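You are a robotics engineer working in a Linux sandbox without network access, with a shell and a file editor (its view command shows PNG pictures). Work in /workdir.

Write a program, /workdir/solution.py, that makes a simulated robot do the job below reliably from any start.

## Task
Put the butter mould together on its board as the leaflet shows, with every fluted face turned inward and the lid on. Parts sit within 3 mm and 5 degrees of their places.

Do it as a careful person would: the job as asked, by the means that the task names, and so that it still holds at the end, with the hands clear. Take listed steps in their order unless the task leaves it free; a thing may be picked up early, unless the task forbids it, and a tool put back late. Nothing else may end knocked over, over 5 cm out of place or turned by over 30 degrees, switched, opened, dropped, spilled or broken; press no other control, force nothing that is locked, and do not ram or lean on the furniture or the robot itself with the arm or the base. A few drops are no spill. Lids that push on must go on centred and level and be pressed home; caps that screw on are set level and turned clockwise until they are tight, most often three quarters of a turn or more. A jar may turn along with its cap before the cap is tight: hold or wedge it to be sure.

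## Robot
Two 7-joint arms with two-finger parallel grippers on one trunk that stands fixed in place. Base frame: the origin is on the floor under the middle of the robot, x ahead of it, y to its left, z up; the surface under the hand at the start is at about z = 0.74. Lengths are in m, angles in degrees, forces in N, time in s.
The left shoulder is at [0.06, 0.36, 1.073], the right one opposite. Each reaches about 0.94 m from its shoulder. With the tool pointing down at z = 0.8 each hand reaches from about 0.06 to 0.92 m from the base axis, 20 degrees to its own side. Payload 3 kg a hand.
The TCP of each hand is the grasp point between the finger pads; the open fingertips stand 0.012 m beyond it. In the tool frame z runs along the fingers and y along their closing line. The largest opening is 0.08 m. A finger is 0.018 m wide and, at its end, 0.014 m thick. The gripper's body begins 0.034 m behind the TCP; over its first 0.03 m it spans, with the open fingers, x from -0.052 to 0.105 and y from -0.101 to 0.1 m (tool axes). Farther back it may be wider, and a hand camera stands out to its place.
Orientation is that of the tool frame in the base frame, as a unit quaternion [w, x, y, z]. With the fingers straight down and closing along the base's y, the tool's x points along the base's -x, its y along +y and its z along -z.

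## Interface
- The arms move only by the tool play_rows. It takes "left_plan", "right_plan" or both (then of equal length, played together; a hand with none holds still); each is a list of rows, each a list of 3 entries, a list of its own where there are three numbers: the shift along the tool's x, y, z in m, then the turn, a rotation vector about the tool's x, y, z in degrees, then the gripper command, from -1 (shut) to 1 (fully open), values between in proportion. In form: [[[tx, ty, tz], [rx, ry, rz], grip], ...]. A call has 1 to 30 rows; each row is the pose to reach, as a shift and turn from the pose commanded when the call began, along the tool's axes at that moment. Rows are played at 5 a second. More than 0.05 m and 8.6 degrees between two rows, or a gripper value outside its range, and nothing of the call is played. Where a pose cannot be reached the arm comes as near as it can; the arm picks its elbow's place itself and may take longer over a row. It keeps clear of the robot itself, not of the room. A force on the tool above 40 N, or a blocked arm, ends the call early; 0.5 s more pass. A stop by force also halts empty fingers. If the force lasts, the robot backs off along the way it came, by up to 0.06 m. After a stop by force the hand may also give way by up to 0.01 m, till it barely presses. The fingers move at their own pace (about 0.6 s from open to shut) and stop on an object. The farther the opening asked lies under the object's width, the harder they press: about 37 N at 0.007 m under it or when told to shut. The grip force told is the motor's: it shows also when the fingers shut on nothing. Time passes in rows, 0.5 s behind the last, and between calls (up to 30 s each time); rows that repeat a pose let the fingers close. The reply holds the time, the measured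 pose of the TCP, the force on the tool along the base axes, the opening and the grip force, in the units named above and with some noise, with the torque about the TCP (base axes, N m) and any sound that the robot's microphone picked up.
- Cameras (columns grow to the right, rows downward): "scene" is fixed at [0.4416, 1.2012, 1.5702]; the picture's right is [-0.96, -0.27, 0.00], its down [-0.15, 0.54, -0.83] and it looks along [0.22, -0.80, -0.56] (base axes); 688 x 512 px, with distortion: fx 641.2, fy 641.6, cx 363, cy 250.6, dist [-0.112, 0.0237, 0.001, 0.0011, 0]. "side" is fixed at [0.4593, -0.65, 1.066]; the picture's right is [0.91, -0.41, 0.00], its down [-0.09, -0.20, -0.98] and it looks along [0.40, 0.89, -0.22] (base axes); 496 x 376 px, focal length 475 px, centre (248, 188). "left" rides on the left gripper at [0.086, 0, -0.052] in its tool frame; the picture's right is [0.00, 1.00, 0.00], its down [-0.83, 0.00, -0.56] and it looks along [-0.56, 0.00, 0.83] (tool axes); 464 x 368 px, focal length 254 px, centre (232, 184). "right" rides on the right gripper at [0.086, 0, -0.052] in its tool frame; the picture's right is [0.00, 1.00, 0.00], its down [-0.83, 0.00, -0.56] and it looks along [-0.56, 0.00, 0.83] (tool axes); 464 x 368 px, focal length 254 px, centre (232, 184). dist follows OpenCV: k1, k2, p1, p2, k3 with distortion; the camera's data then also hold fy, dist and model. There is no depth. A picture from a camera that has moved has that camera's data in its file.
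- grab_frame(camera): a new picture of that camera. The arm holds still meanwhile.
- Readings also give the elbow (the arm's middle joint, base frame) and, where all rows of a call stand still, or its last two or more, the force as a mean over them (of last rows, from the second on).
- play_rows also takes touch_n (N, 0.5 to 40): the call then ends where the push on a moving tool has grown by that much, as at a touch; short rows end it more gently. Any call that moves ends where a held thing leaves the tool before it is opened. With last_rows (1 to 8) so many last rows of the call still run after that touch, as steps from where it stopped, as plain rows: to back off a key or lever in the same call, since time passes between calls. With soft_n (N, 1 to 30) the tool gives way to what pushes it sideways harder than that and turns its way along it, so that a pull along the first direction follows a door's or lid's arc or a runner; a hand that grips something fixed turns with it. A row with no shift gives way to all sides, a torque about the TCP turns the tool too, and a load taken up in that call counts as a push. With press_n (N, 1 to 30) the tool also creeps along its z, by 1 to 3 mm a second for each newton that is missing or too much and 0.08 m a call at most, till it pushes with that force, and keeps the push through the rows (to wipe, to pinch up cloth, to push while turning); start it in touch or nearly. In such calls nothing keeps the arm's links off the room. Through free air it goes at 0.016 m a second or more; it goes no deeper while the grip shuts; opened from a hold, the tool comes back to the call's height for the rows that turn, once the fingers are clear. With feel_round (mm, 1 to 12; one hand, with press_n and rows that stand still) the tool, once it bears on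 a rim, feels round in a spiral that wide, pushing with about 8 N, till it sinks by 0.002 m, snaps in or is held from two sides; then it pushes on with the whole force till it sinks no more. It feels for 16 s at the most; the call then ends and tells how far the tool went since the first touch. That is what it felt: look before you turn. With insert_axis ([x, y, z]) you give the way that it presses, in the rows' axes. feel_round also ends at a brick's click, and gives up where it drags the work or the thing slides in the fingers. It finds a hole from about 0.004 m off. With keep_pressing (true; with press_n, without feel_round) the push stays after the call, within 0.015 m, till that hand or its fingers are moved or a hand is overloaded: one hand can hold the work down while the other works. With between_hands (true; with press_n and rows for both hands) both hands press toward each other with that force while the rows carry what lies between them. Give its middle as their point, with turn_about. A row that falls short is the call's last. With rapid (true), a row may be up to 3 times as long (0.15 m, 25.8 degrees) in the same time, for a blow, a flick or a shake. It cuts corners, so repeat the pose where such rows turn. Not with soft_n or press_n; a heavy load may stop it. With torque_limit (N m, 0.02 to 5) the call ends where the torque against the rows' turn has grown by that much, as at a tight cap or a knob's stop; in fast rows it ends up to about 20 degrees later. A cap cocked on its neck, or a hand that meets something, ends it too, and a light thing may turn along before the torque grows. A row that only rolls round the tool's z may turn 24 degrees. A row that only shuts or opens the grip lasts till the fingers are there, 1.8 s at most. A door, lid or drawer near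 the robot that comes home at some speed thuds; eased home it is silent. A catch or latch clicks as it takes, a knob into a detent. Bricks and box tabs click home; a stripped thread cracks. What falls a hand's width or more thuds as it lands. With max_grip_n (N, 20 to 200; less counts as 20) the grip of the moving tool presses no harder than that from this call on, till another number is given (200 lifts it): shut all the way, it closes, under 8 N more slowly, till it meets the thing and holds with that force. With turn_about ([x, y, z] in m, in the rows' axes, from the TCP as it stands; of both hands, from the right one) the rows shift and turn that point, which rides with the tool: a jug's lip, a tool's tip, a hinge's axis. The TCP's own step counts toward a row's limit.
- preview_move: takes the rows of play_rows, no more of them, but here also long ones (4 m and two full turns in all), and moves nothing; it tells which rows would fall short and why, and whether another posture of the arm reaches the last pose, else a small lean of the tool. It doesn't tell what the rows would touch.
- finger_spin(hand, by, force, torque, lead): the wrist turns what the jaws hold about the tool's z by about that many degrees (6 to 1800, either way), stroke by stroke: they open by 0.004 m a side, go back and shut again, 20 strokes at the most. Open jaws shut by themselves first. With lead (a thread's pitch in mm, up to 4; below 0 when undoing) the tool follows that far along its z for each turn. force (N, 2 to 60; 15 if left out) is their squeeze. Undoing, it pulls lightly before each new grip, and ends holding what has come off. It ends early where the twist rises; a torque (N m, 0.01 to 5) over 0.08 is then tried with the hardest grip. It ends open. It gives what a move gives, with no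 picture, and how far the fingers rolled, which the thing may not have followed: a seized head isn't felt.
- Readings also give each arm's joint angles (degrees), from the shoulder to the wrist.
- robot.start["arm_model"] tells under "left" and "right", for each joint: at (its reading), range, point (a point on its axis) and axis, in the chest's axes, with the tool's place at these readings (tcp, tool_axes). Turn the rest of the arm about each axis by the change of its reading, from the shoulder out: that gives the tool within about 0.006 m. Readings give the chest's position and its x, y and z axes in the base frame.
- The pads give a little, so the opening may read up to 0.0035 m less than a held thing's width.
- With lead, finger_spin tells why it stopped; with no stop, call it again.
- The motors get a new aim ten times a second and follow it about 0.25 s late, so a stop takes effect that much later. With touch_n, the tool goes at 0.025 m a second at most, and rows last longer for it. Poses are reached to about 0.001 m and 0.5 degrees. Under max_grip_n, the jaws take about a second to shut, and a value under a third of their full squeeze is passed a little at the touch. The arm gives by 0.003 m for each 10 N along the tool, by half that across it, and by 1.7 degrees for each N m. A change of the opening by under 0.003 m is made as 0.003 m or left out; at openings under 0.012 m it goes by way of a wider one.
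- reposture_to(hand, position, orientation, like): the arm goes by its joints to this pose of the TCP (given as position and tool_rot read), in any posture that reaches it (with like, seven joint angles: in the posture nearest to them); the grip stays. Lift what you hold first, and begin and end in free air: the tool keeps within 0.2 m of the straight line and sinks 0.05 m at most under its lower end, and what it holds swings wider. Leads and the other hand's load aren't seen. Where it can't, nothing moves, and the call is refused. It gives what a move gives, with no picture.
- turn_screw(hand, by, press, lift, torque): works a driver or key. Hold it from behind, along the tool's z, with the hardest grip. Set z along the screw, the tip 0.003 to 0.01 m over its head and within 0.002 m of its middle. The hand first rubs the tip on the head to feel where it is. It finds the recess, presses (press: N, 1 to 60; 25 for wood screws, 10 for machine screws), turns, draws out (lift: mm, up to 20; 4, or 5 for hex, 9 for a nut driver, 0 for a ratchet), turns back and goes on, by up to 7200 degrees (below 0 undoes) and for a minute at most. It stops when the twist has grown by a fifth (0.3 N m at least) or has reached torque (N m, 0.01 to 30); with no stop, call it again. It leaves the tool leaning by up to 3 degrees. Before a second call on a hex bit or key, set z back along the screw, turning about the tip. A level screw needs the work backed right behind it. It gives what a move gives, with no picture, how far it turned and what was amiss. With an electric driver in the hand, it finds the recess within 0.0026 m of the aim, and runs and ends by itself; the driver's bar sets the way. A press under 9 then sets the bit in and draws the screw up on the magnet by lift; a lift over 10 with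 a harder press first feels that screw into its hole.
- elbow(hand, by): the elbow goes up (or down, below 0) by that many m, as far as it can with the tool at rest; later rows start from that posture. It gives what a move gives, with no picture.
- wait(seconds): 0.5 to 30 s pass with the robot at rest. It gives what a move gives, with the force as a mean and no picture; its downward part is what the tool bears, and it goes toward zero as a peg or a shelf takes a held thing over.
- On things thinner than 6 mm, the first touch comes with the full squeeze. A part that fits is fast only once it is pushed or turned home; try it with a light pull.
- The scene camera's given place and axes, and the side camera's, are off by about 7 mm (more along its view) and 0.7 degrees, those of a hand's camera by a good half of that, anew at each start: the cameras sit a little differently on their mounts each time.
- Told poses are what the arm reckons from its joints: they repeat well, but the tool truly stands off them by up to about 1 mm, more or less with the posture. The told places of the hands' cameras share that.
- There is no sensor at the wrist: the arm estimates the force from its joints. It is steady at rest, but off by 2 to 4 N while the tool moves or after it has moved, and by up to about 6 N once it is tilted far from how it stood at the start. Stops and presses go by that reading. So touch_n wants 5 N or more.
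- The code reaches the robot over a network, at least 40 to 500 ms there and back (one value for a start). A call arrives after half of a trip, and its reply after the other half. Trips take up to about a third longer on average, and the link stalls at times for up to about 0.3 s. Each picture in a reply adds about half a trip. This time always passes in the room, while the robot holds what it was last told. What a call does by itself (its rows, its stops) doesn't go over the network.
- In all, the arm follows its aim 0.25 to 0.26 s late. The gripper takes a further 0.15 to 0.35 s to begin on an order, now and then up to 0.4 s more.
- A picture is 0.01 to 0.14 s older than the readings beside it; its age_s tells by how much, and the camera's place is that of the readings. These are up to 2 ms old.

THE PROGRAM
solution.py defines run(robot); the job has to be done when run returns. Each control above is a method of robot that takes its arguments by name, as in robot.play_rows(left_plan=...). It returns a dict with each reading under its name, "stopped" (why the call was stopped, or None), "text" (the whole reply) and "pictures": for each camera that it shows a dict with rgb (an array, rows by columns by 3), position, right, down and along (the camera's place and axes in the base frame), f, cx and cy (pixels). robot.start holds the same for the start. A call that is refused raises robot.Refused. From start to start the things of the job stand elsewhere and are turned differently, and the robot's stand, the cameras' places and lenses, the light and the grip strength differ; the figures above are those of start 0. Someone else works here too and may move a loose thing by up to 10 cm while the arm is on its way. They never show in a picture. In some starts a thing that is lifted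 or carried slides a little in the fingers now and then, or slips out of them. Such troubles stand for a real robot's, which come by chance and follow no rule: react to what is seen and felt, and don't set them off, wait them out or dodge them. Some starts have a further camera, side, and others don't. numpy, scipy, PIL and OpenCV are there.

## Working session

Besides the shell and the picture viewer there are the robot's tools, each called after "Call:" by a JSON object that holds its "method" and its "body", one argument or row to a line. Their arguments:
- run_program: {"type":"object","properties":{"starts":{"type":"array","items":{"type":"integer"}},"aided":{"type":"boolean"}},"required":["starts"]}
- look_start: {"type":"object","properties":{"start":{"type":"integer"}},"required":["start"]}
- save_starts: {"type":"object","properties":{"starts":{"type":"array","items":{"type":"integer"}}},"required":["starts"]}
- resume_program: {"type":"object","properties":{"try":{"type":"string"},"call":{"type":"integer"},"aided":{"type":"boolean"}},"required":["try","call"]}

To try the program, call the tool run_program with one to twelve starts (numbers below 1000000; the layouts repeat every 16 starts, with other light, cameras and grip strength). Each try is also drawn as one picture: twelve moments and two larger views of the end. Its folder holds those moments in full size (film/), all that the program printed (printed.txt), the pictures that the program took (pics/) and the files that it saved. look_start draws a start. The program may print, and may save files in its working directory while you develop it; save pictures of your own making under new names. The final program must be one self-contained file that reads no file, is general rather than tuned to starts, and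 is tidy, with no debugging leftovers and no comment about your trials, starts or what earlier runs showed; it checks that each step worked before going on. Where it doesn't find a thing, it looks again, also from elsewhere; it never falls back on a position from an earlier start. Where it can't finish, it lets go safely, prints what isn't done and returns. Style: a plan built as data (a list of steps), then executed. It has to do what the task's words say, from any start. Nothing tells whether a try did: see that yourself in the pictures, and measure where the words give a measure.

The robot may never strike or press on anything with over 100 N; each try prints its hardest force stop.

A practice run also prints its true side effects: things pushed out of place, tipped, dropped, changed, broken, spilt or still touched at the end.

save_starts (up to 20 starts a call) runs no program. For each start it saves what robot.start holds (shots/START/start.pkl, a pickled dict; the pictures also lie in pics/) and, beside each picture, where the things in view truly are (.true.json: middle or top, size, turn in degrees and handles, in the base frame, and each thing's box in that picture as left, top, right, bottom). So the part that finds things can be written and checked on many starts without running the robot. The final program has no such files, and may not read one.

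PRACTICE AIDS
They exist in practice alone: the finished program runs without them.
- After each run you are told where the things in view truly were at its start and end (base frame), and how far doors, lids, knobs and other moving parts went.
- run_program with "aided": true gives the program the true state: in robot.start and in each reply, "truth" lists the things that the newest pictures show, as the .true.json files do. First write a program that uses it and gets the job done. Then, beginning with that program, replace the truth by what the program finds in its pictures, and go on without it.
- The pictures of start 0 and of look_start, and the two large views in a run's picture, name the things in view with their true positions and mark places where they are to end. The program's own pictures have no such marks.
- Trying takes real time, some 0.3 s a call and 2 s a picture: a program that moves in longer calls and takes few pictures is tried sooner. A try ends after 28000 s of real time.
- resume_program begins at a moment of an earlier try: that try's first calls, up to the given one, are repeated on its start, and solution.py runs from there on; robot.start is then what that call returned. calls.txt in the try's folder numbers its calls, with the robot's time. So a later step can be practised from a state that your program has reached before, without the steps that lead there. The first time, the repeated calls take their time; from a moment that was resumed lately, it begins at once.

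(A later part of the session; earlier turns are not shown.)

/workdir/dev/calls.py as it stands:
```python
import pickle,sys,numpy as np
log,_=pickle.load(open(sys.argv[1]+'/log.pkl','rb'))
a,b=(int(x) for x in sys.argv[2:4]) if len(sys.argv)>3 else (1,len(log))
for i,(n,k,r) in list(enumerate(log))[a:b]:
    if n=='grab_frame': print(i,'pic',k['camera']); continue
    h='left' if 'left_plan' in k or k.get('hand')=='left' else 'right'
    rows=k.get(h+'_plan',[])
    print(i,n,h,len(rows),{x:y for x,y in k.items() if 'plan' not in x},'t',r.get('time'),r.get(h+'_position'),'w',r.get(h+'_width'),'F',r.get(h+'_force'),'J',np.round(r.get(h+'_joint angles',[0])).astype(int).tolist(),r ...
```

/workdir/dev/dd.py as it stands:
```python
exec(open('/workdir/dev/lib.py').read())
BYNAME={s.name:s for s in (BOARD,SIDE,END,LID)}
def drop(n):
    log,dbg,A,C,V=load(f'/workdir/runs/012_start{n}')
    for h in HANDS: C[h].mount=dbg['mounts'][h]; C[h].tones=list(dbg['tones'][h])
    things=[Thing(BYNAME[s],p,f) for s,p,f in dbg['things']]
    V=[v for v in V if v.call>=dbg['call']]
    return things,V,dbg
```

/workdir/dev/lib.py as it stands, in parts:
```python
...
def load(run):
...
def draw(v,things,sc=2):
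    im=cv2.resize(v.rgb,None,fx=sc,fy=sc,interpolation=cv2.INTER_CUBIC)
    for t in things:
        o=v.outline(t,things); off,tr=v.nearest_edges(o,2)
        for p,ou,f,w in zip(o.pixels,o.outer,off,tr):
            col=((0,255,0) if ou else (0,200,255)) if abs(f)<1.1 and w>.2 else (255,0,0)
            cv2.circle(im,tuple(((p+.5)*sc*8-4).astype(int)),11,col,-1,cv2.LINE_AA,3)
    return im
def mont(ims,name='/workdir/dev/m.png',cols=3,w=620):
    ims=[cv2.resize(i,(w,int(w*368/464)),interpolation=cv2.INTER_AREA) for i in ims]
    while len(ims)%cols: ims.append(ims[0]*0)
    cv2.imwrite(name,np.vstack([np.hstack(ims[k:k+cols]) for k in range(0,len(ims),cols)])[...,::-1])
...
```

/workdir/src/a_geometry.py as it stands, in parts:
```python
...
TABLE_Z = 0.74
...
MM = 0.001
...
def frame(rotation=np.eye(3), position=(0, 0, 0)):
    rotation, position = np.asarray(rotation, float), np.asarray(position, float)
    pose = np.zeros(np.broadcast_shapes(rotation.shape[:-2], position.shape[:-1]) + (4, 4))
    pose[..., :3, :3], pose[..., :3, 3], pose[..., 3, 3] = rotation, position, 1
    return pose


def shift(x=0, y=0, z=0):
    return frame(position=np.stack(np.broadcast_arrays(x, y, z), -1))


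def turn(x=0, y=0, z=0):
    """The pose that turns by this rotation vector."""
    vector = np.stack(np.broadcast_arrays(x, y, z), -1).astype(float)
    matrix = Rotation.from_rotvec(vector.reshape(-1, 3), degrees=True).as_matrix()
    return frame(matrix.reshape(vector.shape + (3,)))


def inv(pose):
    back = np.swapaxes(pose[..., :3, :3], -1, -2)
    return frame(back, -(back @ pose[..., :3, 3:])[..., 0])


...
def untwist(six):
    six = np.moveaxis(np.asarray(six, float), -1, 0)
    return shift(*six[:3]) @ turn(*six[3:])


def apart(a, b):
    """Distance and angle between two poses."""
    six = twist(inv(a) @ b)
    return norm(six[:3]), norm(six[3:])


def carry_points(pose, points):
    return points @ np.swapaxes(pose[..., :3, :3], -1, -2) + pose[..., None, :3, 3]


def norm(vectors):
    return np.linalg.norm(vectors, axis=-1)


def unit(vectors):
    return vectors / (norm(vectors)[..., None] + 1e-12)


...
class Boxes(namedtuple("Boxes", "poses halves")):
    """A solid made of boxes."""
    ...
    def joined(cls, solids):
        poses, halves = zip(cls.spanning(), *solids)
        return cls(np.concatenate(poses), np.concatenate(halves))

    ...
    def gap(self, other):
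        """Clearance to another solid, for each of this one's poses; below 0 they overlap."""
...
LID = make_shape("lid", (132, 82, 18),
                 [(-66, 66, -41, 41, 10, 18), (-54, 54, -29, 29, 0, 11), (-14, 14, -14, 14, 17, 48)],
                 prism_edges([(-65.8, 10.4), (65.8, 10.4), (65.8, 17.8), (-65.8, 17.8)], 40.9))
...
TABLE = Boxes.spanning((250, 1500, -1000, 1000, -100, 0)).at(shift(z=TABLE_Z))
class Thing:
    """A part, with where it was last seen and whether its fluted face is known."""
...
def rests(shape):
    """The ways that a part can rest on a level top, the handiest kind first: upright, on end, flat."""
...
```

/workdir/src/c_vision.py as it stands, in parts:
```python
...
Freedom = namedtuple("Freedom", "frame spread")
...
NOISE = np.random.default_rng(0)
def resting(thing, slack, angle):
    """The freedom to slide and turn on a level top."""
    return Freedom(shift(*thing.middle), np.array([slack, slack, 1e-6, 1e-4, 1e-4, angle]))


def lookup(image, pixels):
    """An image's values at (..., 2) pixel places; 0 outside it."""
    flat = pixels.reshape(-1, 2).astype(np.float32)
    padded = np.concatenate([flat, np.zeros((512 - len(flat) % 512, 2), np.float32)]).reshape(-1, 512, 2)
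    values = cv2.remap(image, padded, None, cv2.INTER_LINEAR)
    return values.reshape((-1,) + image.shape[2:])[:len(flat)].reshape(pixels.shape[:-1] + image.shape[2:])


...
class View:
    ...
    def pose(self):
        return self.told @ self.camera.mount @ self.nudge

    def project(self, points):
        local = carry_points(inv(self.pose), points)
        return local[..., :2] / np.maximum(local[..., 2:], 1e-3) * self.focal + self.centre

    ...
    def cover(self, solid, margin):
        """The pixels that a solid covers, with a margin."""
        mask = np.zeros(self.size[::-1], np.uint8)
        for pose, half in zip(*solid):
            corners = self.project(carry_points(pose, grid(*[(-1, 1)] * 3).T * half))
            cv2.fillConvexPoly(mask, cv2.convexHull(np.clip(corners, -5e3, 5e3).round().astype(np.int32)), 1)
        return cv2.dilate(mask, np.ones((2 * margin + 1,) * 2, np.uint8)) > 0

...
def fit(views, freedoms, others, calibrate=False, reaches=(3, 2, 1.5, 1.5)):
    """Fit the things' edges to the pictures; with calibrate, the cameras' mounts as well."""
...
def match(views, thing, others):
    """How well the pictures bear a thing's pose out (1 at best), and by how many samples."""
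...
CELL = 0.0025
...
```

View /workdir/dev/m.png

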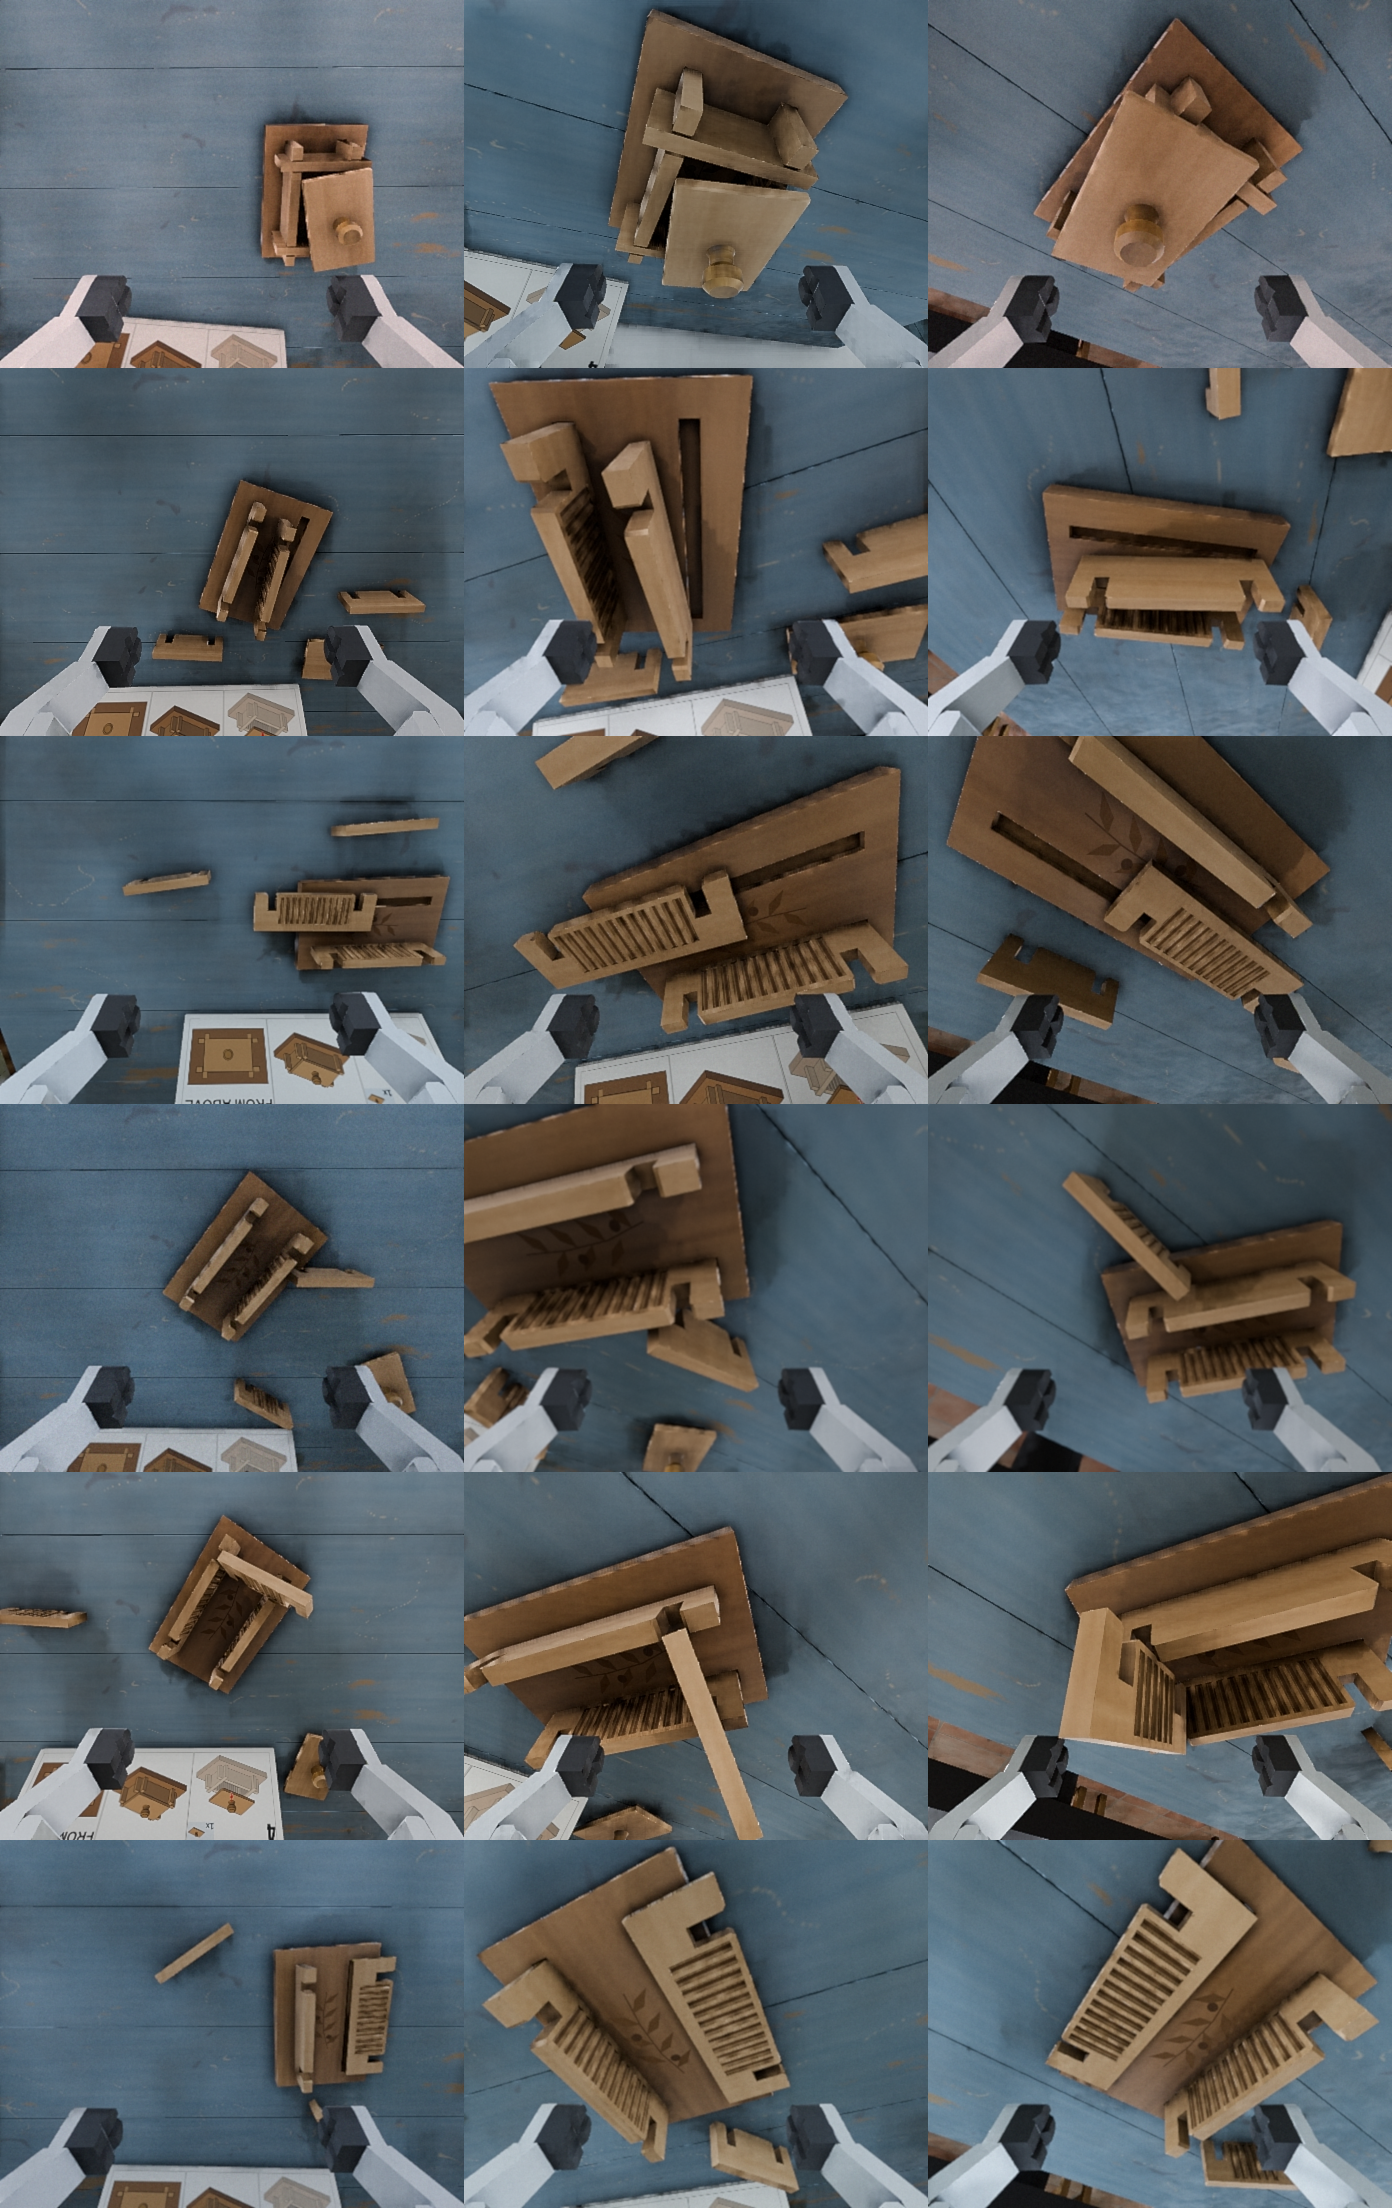

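```bash
cd /workdir && cat runs/012_start23/printed.txt | tail -8 | cut -c1-250; python3 dev/calls.py runs/012_start23 | tail -22 | cut -c1-230; python3 - <<'EOF'
import pickle
for r in ('012_start17','012_start21','011_start1','011_start6','011_start7','009_start13'):
    log,_=pickle.load(open(f'/workdir/runs/{r}/log.pkl','rb'))
    for i,(n,k,x) in enumerate(log):
        if n=='play_rows' and x.get('stopped') and 'left the' in x['stopped']:
            print(r,i,x['text'][:420].replace('\n',' | '))
EOF
```

```text
    self.travel(arm, shift(z=0.02) @ move.goal @ tools[0])
    ~~~~~~~~~~~^^^^^^^^^^^^^^^^^^^^^^^^^^^^^^^^^^^^^^^^^^^
  File "solution.py", line 917, in travel
    arm.follow(find_route(arm, goal, self.obstacles(arm.held)))
    ~~~~~~~~~~^^^^^^^^^^^^^^^^^^^^^^^^^^^^^^^^^^^^^^^^^^^^^^^^^
  File "solution.py", line 1219, in f
    raise Trouble(f'SIM DROP carry {K} at {frac:.2f}')
<run_path>.Trouble: SIM DROP carry 3 at 0.96
23 pic left
24 play_rows left 4 {} t 75.5 [0.7016, 0.1269, 0.7849] w 0.0117 F [0.2, 0.4, 1.1] J [20, 48, 2, 89, -13, 48, -53]  
25 play_rows left 2 {} t 76.5 [0.701, 0.1272, 0.7993] w 0.0117 F [0.3, -1.5, -1.6] J [20, 46, 2, 89, -13, 50, -53]  
26 play_rows left 14 {} t 79.9 [0.5699, 0.0028, 0.8241] w 0.0117 F [-0.7, 0.0, -2.3] J [25, 34, 12, 111, -27, 38, -78]  
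27 pic left
28 play_rows left 5 {} t 81.8 [0.565, 0.0079, 0.8144] w 0.0117 F [-0.8, -0.2, -1.4] J [27, 32, 7, 118, -35, 22, -70]  
29 play_rows left 21 {'touch_n': 10} t 86.7 [0.5676, 0.0031, 0.7989] w 0.0117 F [-4.7, 0.0, 5.3] J [25, 36, 12, 111, -29, 35, -77]  
30 play_rows left 4 {} t 88.9 [0.5676, 0.0031, 0.7989] w 0.0237 F [-2.5, -0.4, 0.5] J [25, 36, 12, 111, -29, 35, -77]  
31 play_rows left 5 {} t 90.5 [0.5599, -0.0037, 0.8662] w 0.0237 F [-0.5, 0.2, -1.9] J [23, 28, 15, 113, -25, 41, -80]  
32 play_rows left 17 {} t 94.6 [0.5583, 0.0151, 0.8776] w 0.08 F [-0.5, -0.9, 0.7] J [26, 25, 9, 116, -6, 39, -26]  
33 pic left
34 play_rows left 22 {} t 100.3 [0.4502, 0.5503, 1.0502] w 0.08 F [0.0, -0.8, -1.3] J [-8, -19, -17, 141, -7, 57, -21]  
35 play_rows right 20 {} t 105.5 [0.8496, -0.2917, 0.8552] w 0.0421 F [0.2, 0.7, 0.5] J [6, 60, -3, 58, 7, 59, -52]  
36 pic right
37 play_rows right 19 {'touch_n': 8} t 110.1 [0.8534, -0.2875, 0.7852] w 0.0421 F [0.4, 0.0, 1.0] J [6, 69, -2, 52, 7, 56, -52]  
38 pic right
39 play_rows right 4 {} t 112.3 [0.8534, -0.2874, 0.7853] w 0.0117 F [-0.2, 0.0, 1.0] J [6, 69, -2, 52, 7, 56, -52]  
40 play_rows right 2 {} t 113.3 [0.853, -0.2875, 0.8005] w 0.0117 F [0.4, 0.4, -1.2] J [6, 67, -2, 53, 7, 57, -52]  
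41 play_rows right 22 {} t 118.4 [0.5461, 0.0119, 0.8698] w 0.0113 F [0.0, 0.1, -0.5] J [41, 25, -4, 118, 4, 32, -12]  
42 play_rows right 5 {} t 120.0 [0.5106, 0.0469, 0.8229] w 0.0113 F [0.2, 0.6, 0.9] J [46, 30, -4, 118, 4, 27, -6]  
43 pic right
44 play_rows right 10 {} t 123.0 [0.4441, 0.1469, 0.8235] w 0.0191 F [-0.5, -0.2, -0.2] J [60, 34, -7, 111, 4, 30, 21]  
012_start17 53 time: 145.7 | left_position: [0.4503, 0.5499, 1.0496] | left_tool_rot: [0.001, 0.0, 1.0, 0.0] | left_force: [0.3, -0.6, 1.0] | left_wrist_torque: [0.35, 0.17, 0.05] | left_width: 0.0238 | left_grasp_force: 0.1 | left_joint angles: [4.8, -20.9, -29.4, 141.3, -11.9, 57.5, -16.6] | left_elbow: [0.0182, 0.4038, 1.3941] | right_position: [0.735, -0.0728, 0.8705] | right_tool_rot: [0.06, -0.682, 0.727, 0.056] | right_force: [-1.0, -1.1, 0.6] | ri
012_start21 46 time: 129.7 | left_position: [0.45, 0.5496, 1.0505] | left_tool_rot: [0.001, 0.0, 1.0, -0.002] | left_force: [0.4, 0.8, 0.5] | left_wrist_torque: [-0.17, -0.02, 0.09] | left_width: 0.0798 | left_grasp_force: 0.2 | left_joint angles: [-26.8, -18.2, 0.8, 141.5, 0.6, 56.8, -26.4] | left_elbow: [0.0418, 0.35, 1.399] | right_position: [0.6958, 0.098, 0.8247] | right_tool_rot: [0.043, -0.038, 0.998, 0.004] | right_force: [-0.4, 0.1, 0.4] | right_
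011_start1 39 time: 106.1 | left_position: [0.7637, 0.2337, 0.8198] | left_tool_rot: [-0.052, -0.671, 0.737, -0.06] | left_force: [-1.0, -0.5, 0.8] | left_wrist_torque: [0.03, -0.09, -0.1] | left_width: 0.0 | left_grasp_force: 23.4 | left_joint angles: [4.5, 47.0, 5.1, 86.9, 7.6, 45.0, 87.4] | left_elbow: [0.3461, 0.3299, 1.229] | right_position: [0.4497, -0.5493, 1.05] | right_tool_rot: [-0.001, -0.003, 1.0, -0.004] | right_force: [0.2, 1.6, 0.5] | righ
011_start6 42 time: 113.8 | left_position: [0.448, 0.5491, 1.0509] | left_tool_rot: [0.003, -0.003, 1.0, 0.002] | left_force: [0.1, 2.4, 0.1] | left_wrist_torque: [-0.27, -0.06, 0.08] | left_width: 0.0798 | left_grasp_force: 0.1 | left_joint angles: [0.7, -21.0, -25.4, 141.9, -10.7, 57.3, -17.1] | left_elbow: [0.017, 0.3961, 1.3949] | right_position: [0.7352, 0.0003, 0.824] | right_tool_rot: [-0.027, 0.788, -0.615, -0.031] | right_force: [-3.3, 3.7, 5.
011_start7 41 time: 126.1 | left_position: [0.4482, 0.5489, 1.05] | left_tool_rot: [0.002, 0.0, 1.0, 0.001] | left_force: [0.3, -2.9, 0.7] | left_wrist_torque: [0.3, 0.02, 0.05] | left_width: 0.0794 | left_grasp_force: 0.0 | left_joint angles: [-8.5, -19.7, -16.7, 142.1, -6.6, 56.6, -20.7] | left_elbow: [0.0249, 0.3791, 1.3969] | right_position: [0.6781, -0.117, 0.8795] | right_tool_rot: [0.042, -0.411, 0.91, 0.019] | right_force: [1.7, -0.6, -2.4] | rig
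009_start13 24 time: 75.4 | left_position: [0.6134, 0.0344, 0.8587] | left_tool_rot: [-0.062, 0.718, 0.69, 0.062] | left_force: [-2.1, 0.1, 0.1] | left_wrist_torque: [-0.12, -0.12, -0.11] | left_width: 0.0 | left_grasp_force: 25.5 | left_joint angles: [31.0, 34.2, 1.4, 101.3, -12.1, 50.4, -51.9] | left_elbow: [0.2698, 0.2321, 1.2881] | right_position: [0.4484, -0.5489, 1.0495] | right_tool_rot: [-0.003, 0.002, 1.0, 0.0] | right_force: [0.4, 1.1, 1.7] | ri
```

```bash
cd /workdir && cat > dev/stray.py <<'EOF'
def edge_field(views, cells, known):
    """For each cell a matrix M: d M d tells how well the pictures agree on an unknown edge along d there."""
    solid = Boxes.joined(thing.solid for thing in known)
    field = np.zeros(cells.shape + (3,), np.float32)
    flat = cells.reshape(-1, 3)
    for view in views:
        smooth = cv2.GaussianBlur(view.channels, (0, 0), 0.8)
        slope = cv2.Sobel(smooth, -1, 1, 0) / 4 + 1j * cv2.Sobel(smooth, -1, 0, 1) / 4
        doubled = (slope ** 2).sum(2)
        strength = np.sqrt(abs(doubled))
        nearby = cv2.dilate(strength, np.ones((5, 5)))
        doubled *= np.clip((nearby - 4) / 12, 0, 1) * (strength / (nearby + 1e-6)) ** 2 / (strength ** 2 + 1e-6)
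        fresh = view.clear.astype(np.uint8)
        for thing in known:
            outline = view.outline(thing, known)
            reach = 3 * MM * view.focal / norm(outline.points - view.pose[:3, 3])
            runs = unit(outline.normals)[:, ::-1] * (1, -1) * reach[:, None]
            cv2.polylines(fresh, np.stack([outline.pixels - runs, outline.pixels + runs], 1).round().astype(np.int32), False, 0, 4)
        doubled *= fresh
        wood = view.wood()
        wood[view.cover(solid, 2) & (wood > 0)] = 0
        wood = np.where(cv2.dilate(wood, np.ones((5, 5))) < 0, -1, 0.3 * np.maximum(wood, 0))
        image = np.dstack([doubled.real, doubled.imag, wood]).astype(np.float32)
        pixels = view.project(cells)
        cos, sin, wood = np.moveaxis(lookup(image, pixels), -1, 0)
        right, down, along = view.pose[:3, :3].T
        slant = (pixels - view.centre) / view.focal
        u, v = (unit(axis - slant[..., [i]] * along).astype(np.float32) for i, axis in enumerate((right, down)))
        field -= u[..., None] * (cos[..., None] * u + sin[..., None] * v)[..., None, :]
        field -= v[..., None] * (sin[..., None] * u - cos[..., None] * v)[..., None, :]
        field += wood[..., None, None] * np.eye(3, dtype=np.float32)
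    return field
EOF
cat > dev/x.py <<'EOF'
exec(open('/workdir/dev/dd.py').read())
for n in (16,17,18,19,20,21,22,24,25,26,27):
    things,V,dbg=drop(n)
    out=[]
    for t in things:
        p=t.pose; fit(V,{t:resting(t,MM,1)},things); out.append(f"{t.shape.name[:5]} {match(V,t,things)[0]:.2f}/{apart(p,t.pose)[0]*1e3:.1f}")
    print(n,len(V),out)
EOF
OMP_NUM_THREADS=1 python3 dev/x.py
```

```text
16 9 ['board 0.67/0.7', 'lid -0.53/1.8', 'long  0.84/0.5', 'long  0.51/0.8', 'short 0.70/1.2', 'short 0.65/0.5']
17 9 ['board 0.82/0.3', 'lid 0.99/0.3', 'long  -0.69/0.3', 'long  0.90/0.6', 'short 0.97/0.4', 'short 0.99/0.4']
18 9 ['board 0.70/1.6', 'lid 0.98/0.2', 'long  0.95/1.4', 'long  0.92/0.8', 'short -0.48/0.5', 'short 0.90/1.2']
19 9 ['board 0.70/0.7', 'lid 0.89/0.1', 'long  0.88/0.7', 'long  -0.33/0.8', 'short 0.96/0.1', 'short 0.92/0.1']
20 9 ['board 0.71/1.4', 'lid 0.90/0.1', 'long  0.91/0.5', 'long  0.88/0.5', 'short -0.83/1.0', 'short 0.94/0.1']
21 9 ['board 0.60/0.7', 'lid 0.93/0.1', 'long  0.89/0.3', 'long  -0.28/1.1', 'short 0.96/0.1', 'short 0.97/0.3']
22 9 ['board 0.65/0.4', 'lid 0.97/0.3', 'long  -0.17/1.0', 'long  0.91/0.3', 'short 0.98/0.3', 'short 0.95/0.3']
24 9 ['board 0.83/1.2', 'lid 0.92/0.3', 'long  0.80/0.1', 'long  -0.53/0.9', 'short 0.95/0.2', 'short 0.90/1.0']
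25 9 ['board 0.72/0.9', 'lid 0.98/0.3', 'long  0.86/0.9', 'long  0.91/1.4', 'short 0.95/0.3', 'short -0.54/1.7']
26 9 ['board 0.81/0.6', 'lid 0.88/0.4', 'long  -0.42/1.2', 'long  0.91/0.4', 'short 0.92/0.3', 'short 0.95/0.3']
27 9 ['board 0.67/0.4', 'lid 0.76/0.2', 'long  0.82/1.5', 'long  0.34/0.9', 'short -0.29/1.2', 'short 0.96/0.0']
```

```bash
cd /workdir && cat >> dev/stray.py <<'EOF'


from scipy.ndimage import gaussian_filter

def find_anywhere(views, shape, known, near, N=60000):
    """Guesses at a part in any pose near a place: random poses climb toward the unexplained edges."""
    t0=time.time()
    origin = np.array([near[0] - 0.16, near[1] - 0.16, TABLE_Z - 0.01])
    cells = origin + CELL * np.moveaxis(np.indices((128, 128, 60), np.float32), 0, -1)
    field = edge_field(views, cells, known)
    for pose, half in zip(*Boxes.joined([TABLE, *[thing.solid for thing in known]])):
        field[(abs(carry_points(inv(pose), cells)) < half - 2.5 * MM).all(-1)] = -1.5 * np.eye(3)
    middle = shift(z=shape.size[2] / 2 if shape is not LID else 0.014)
    t1=time.time()

    def score(poses, table, every):
        points, along = shape.edges.points[::every], shape.edges.along[::every]
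        poses = (poses @ inv(middle)).astype(np.float32)
        index = np.round((carry_points(poses, points.astype(np.float32)) - origin) / CELL).astype(int)
        index = np.ravel_multi_index(np.moveaxis(index, -1, 0), table.shape[:3], mode="clip")
        along = along.astype(np.float32) @ np.swapaxes(poses[:, :3, :3], 1, 2)
        return np.einsum("npi,npij,npj->n", along, table.reshape(-1, 3, 3)[index], along) / len(points)

    rest = np.concatenate(rests(shape))[:, :3, :3]
    tilts = NOISE.normal(size=(2, N)) * NOISE.choice((5, 15, 40), N)
    poses = (shift(*(near[:2] + NOISE.normal(0, 0.04, (N, 2))).T, TABLE_Z + NOISE.uniform(0.005, 0.1, N))
             @ turn(z=NOISE.uniform(0, 360, N)) @ turn(*tilts) @ frame(rest[NOISE.choice([0,0,0,len(rest)-1,len(rest)-1,min(1,len(rest)-1)], N)]))
    for blur, count, rounds, every in ((5, 3000, 30, 5), (2.5, 600, 60, 3), (1.2, 120, 120, 2)):
        table = gaussian_filter(field, [blur * MM / CELL] * 3 + [0, 0])
        scores = score(poses, table, every)
        keep = np.argsort(-scores)[:count]
        poses, scores = poses[keep], scores[keep]
        for _ in range(rounds):
            steps = NOISE.normal(size=(count, 6)) * ([MM] * 3 + [1] * 3) * blur * 2 * (NOISE.random((count, 6)) < 0.35)
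            tried = poses @ untwist(steps)
            better = (new := score(tried, table, every)) > scores
            poses[better], scores[better] = tried[better], new[better]
    print('times',round(t1-t0,1),round(time.time()-t1,1))
    guesses = []
    for i in np.argsort(-scores):
        corners = abs(poses[i][:3,:3])@shape.size
        if all(norm(poses[i][:3, 3] - other[:3, 3]) + norm(corners-abs(other[:3,:3])@shape.size)/2 > 0.006 for other,_ in guesses):
            guesses.append((poses[i],scores[i]))
    return [(Thing(shape, pose @ inv(middle)),s) for pose,s in guesses[:6]],middle
EOF
cat > dev/x.py <<'EOF'
exec(open('/workdir/dev/dd.py').read()); exec(open('/workdir/dev/stray.py').read())
ims=[]
for n in [int(a) for a in sys.argv[1:]]:
    things,V,dbg=drop(n)
    q=[]
    for t in things:
        p=t.pose; fit(V,{t:resting(t,MM,1)},things); q.append(match(V,t,things)[0])
        if q[-1]<0: t.pose=p
    lost=things[int(np.argmin(q))]; known=[t for t in things if t is not lost]
    G,middle=find_anywhere(V,lost.shape,known,lost.middle)
    res=[];t0=time.time()
    for g,s in G:
        row=[]
        for flip in (turn(),turn(x=180)):
            t=Thing(g.shape,g.pose@middle@flip@inv(middle))
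            fit(V,{t:Freedom(t.pose@middle,np.array([3*MM]*3+[3]*3))},known,reaches=(5,3,2,1.5))
            m=match(V,t,known); res.append((m[0],t)); row.append(f'{m[0]:.2f}/{m[1]}')
        print('  ',round(s,2),g.middle,row)
    m,t=max(res,key=lambda r:r[0])
    print(n,lost.shape.name,'best',round(m,2),t.middle,t.pose[2,:3],'gap',round(t.solid.gap(Boxes.joined([TABLE,*[k.solid for k in known]]))*1e3,1),'from',round(norm((t.middle-lost.middle)[:2])*1e3),'t',round(time.time()-t0,1))
    ims+=[draw(v,known+[t]) for v in V[-3:]]
mont(ims,cols=3,w=500)
EOF
OMP_NUM_THREADS=1 python3 dev/x.py 16 19 22 25 27
```

```text
times 2.7 1.5
   1.3 [0.741 0.219 0.815] ['0.86/570', '0.86/540']
   1.2 [0.74  0.218 0.812] ['0.87/569', '0.86/539']
   1.08 [0.74  0.217 0.809] ['0.87/569', '0.86/540']
   0.96 [0.745 0.218 0.807] ['0.86/569', '0.86/540']
   0.96 [0.743 0.222 0.81 ] ['0.87/569', '0.86/540']
   0.91 [0.742 0.221 0.807] ['0.87/569', '0.86/539']
16 lid best 0.87 [0.74  0.219 0.816] [-0.001 -0.001  1.   ] gap -1.2 from 22 t 0.6
times 2.4 2.0
   1.08 [ 0.745 -0.023  0.787] ['0.90/501', '0.66/538']
   0.87 [ 0.744 -0.026  0.787] ['0.91/501', '0.66/540']
   0.86 [ 0.744 -0.019  0.788] ['0.90/501', '0.67/539']
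   0.82 [ 0.744 -0.027  0.787] ['0.91/501', '0.66/542']
   0.79 [ 0.745 -0.016  0.788] ['0.53/745', '0.46/746']
   0.64 [ 0.742 -0.032  0.788] ['0.54/624', '0.47/629']
19 long side best 0.91 [ 0.745 -0.023  0.787] [-0.003 -0.002  1.   ] gap -0.7 from 24 t 0.7
times 2.4 2.1
   1.8 [0.699 0.04  0.767] ['0.89/628', '0.61/674']
   1.75 [0.699 0.039 0.769] ['0.74/811', '0.49/809']
   1.68 [0.697 0.038 0.77 ] ['0.62/801', '0.48/807']
   1.41 [0.698 0.053 0.768] ['0.43/737', '0.39/804']
   1.41 [0.699 0.049 0.77 ] ['0.41/818', '0.35/807']
   1.34 [0.699 0.069 0.771] ['0.43/829', '0.43/805']
22 long side best 0.89 [0.699 0.038 0.766] [ 0.002 -1.    -0.002] gap 0.0 from 61 t 0.7
times 2.5 1.7
   1.81 [0.691 0.211 0.775] ['0.68/514', '0.88/493']
   1.54 [0.692 0.211 0.773] ['0.88/493', '0.68/514']
   1.46 [0.689 0.213 0.777] ['0.89/492', '0.67/514']
   1.44 [0.695 0.21  0.777] ['0.90/494', '0.67/515']
   1.42 [0.69  0.203 0.777] ['0.89/493', '0.68/515']
   1.37 [0.689 0.212 0.783] ['0.90/493', '0.68/522']
25 short end best 0.9 [0.691 0.213 0.775] [ 0.204 -0.004  0.979] gap -0.8 from 57 t 0.6
times 2.5 1.6
   0.81 [0.61  0.119 0.82 ] ['0.96/475', '0.69/490']
   0.65 [0.61  0.12  0.814] ['0.96/475', '0.70/490']
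   0.53 [0.611 0.116 0.817] ['0.96/475', '0.70/490']
   0.51 [0.627 0.057 0.797] ['0.35/514', '0.31/528']
   0.5 [0.613 0.117 0.821] ['0.96/475', '0.70/491']
   0.5 [0.631 0.055 0.807] ['0.32/649', '0.29/584']
27 short end best 0.96 [0.61  0.118 0.822] [-0.478  0.212  0.852] gap -3.6 from 15 t 0.6
```

View /workdir/dev/m.png

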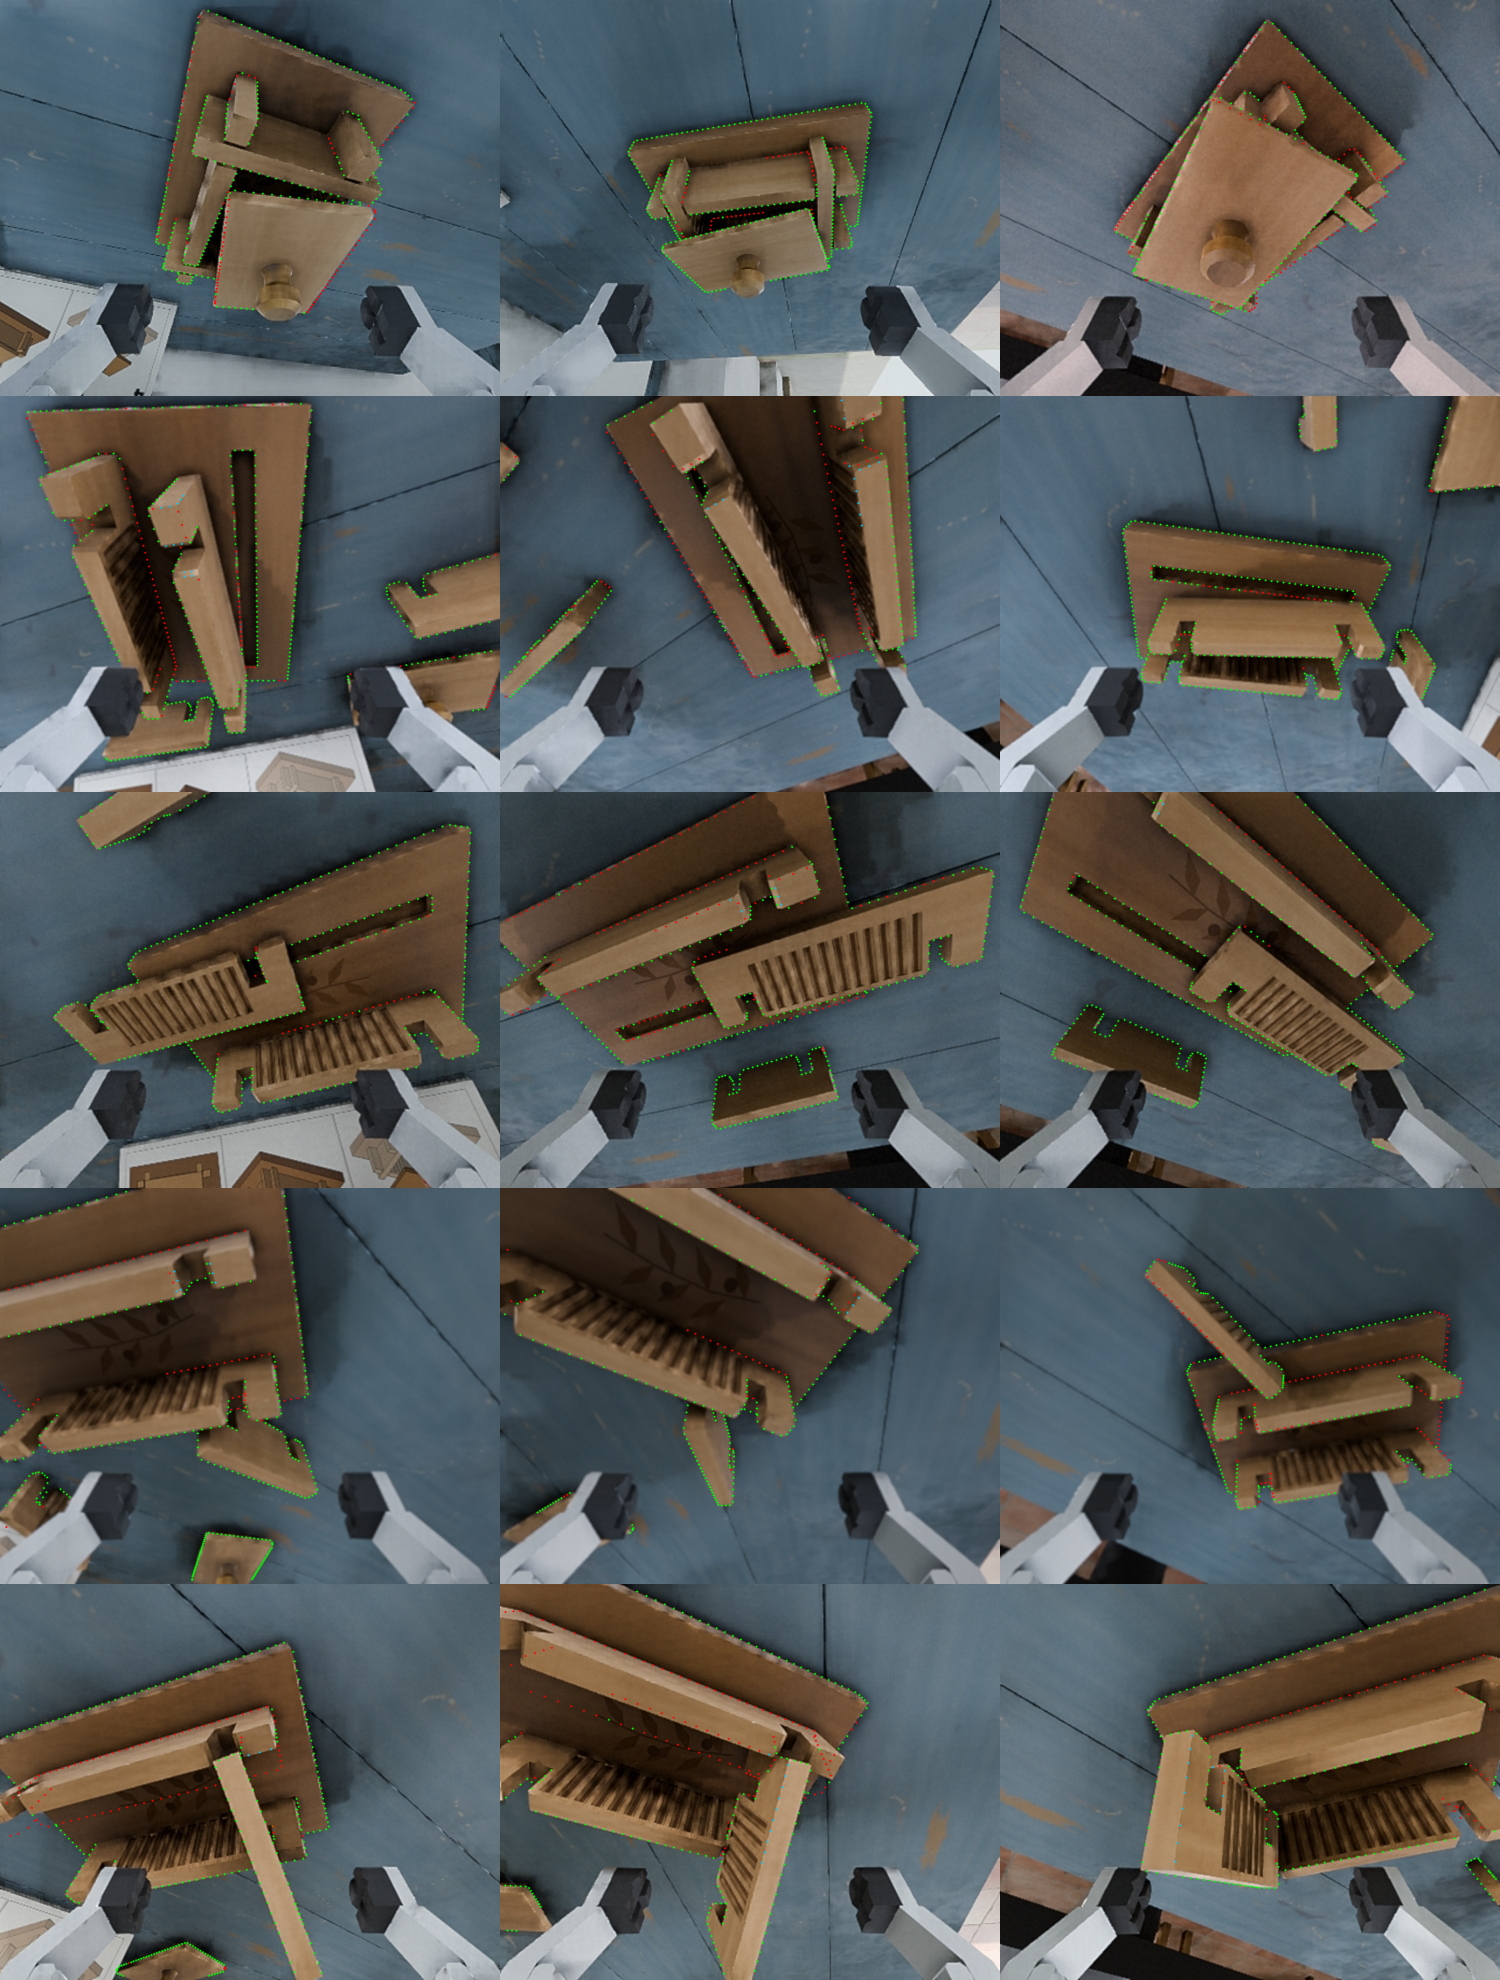

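```bash
cd /workdir && python3 - <<'EOF'
import re,glob,numpy as np
for f in sorted(glob.glob('runs/01[12]*/printed.txt')+glob.glob('runs/008*/printed.txt')):
    for m in re.finditer(r'(long side|short end|lid)[^\n]*?HELD \[([^\]]*)\]',open(f).read()):
        v=np.array(m.group(2).split(),float)
        if abs(v[:3]).max()>2.5 or abs(v[3:]).max()>2.5: print(f[5:18],m.group(1),v)
EOF
sed -i 's/things,V,dbg=drop(n)/things,V,dbg=drop(n); V=V[:int(os.environ.get("NV",9))]/; s/^        print(.  .,round(s,2).*$/        pass/' dev/x.py; NV=6 OMP_NUM_THREADS=1 python3 dev/x.py 16 17 18 19 20 21 22 24 25 26 27 | grep -v times
```

```text
012_start23/p long side [ -0.8   0.1 -18.   -0.4  -0.1  -0.1]
16 lid best 0.96 [0.74  0.219 0.817] [-0.001 -0.015  1.   ] gap -0.8 from 22 t 0.3
17 long side best 0.87 [ 0.659 -0.073  0.747] [ 0.002 -1.    -0.009] gap 0.3 from 81 t 0.5
18 short end best 0.84 [ 0.932 -0.     0.746] [0.002 1.    0.001] gap -0.4 from 130 t 0.5
19 long side best 0.81 [ 0.745 -0.023  0.787] [0.    0.013 1.   ] gap 0.3 from 23 t 0.5
20 short end best 0.91 [0.645 0.009 0.764] [ 0.002 -0.011  1.   ] gap -0.0 from 58 t 0.4
21 long side best 0.82 [0.7   0.12  0.766] [ 0.003 -1.    -0.021] gap -0.2 from 22 t 0.5
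22 long side best 0.91 [0.698 0.038 0.768] [-0.    -0.996 -0.084] gap -0.7 from 61 t 0.5
24 long side best 0.58 [ 0.668 -0.018  0.751] [-0.004 -0.964  0.266] gap -1.8 from 100 t 0.4
25 short end best 0.91 [0.692 0.213 0.776] [-0.205  0.008  0.979] gap 0.1 from 57 t 0.4
26 long side best 0.89 [0.725 0.059 0.787] [ 0.004 -0.008  1.   ] gap -0.2 from 17 t 0.5
27 short end best 0.96 [0.609 0.118 0.822] [ 0.477 -0.221  0.85 ] gap -4.6 from 15 t 0.4
```

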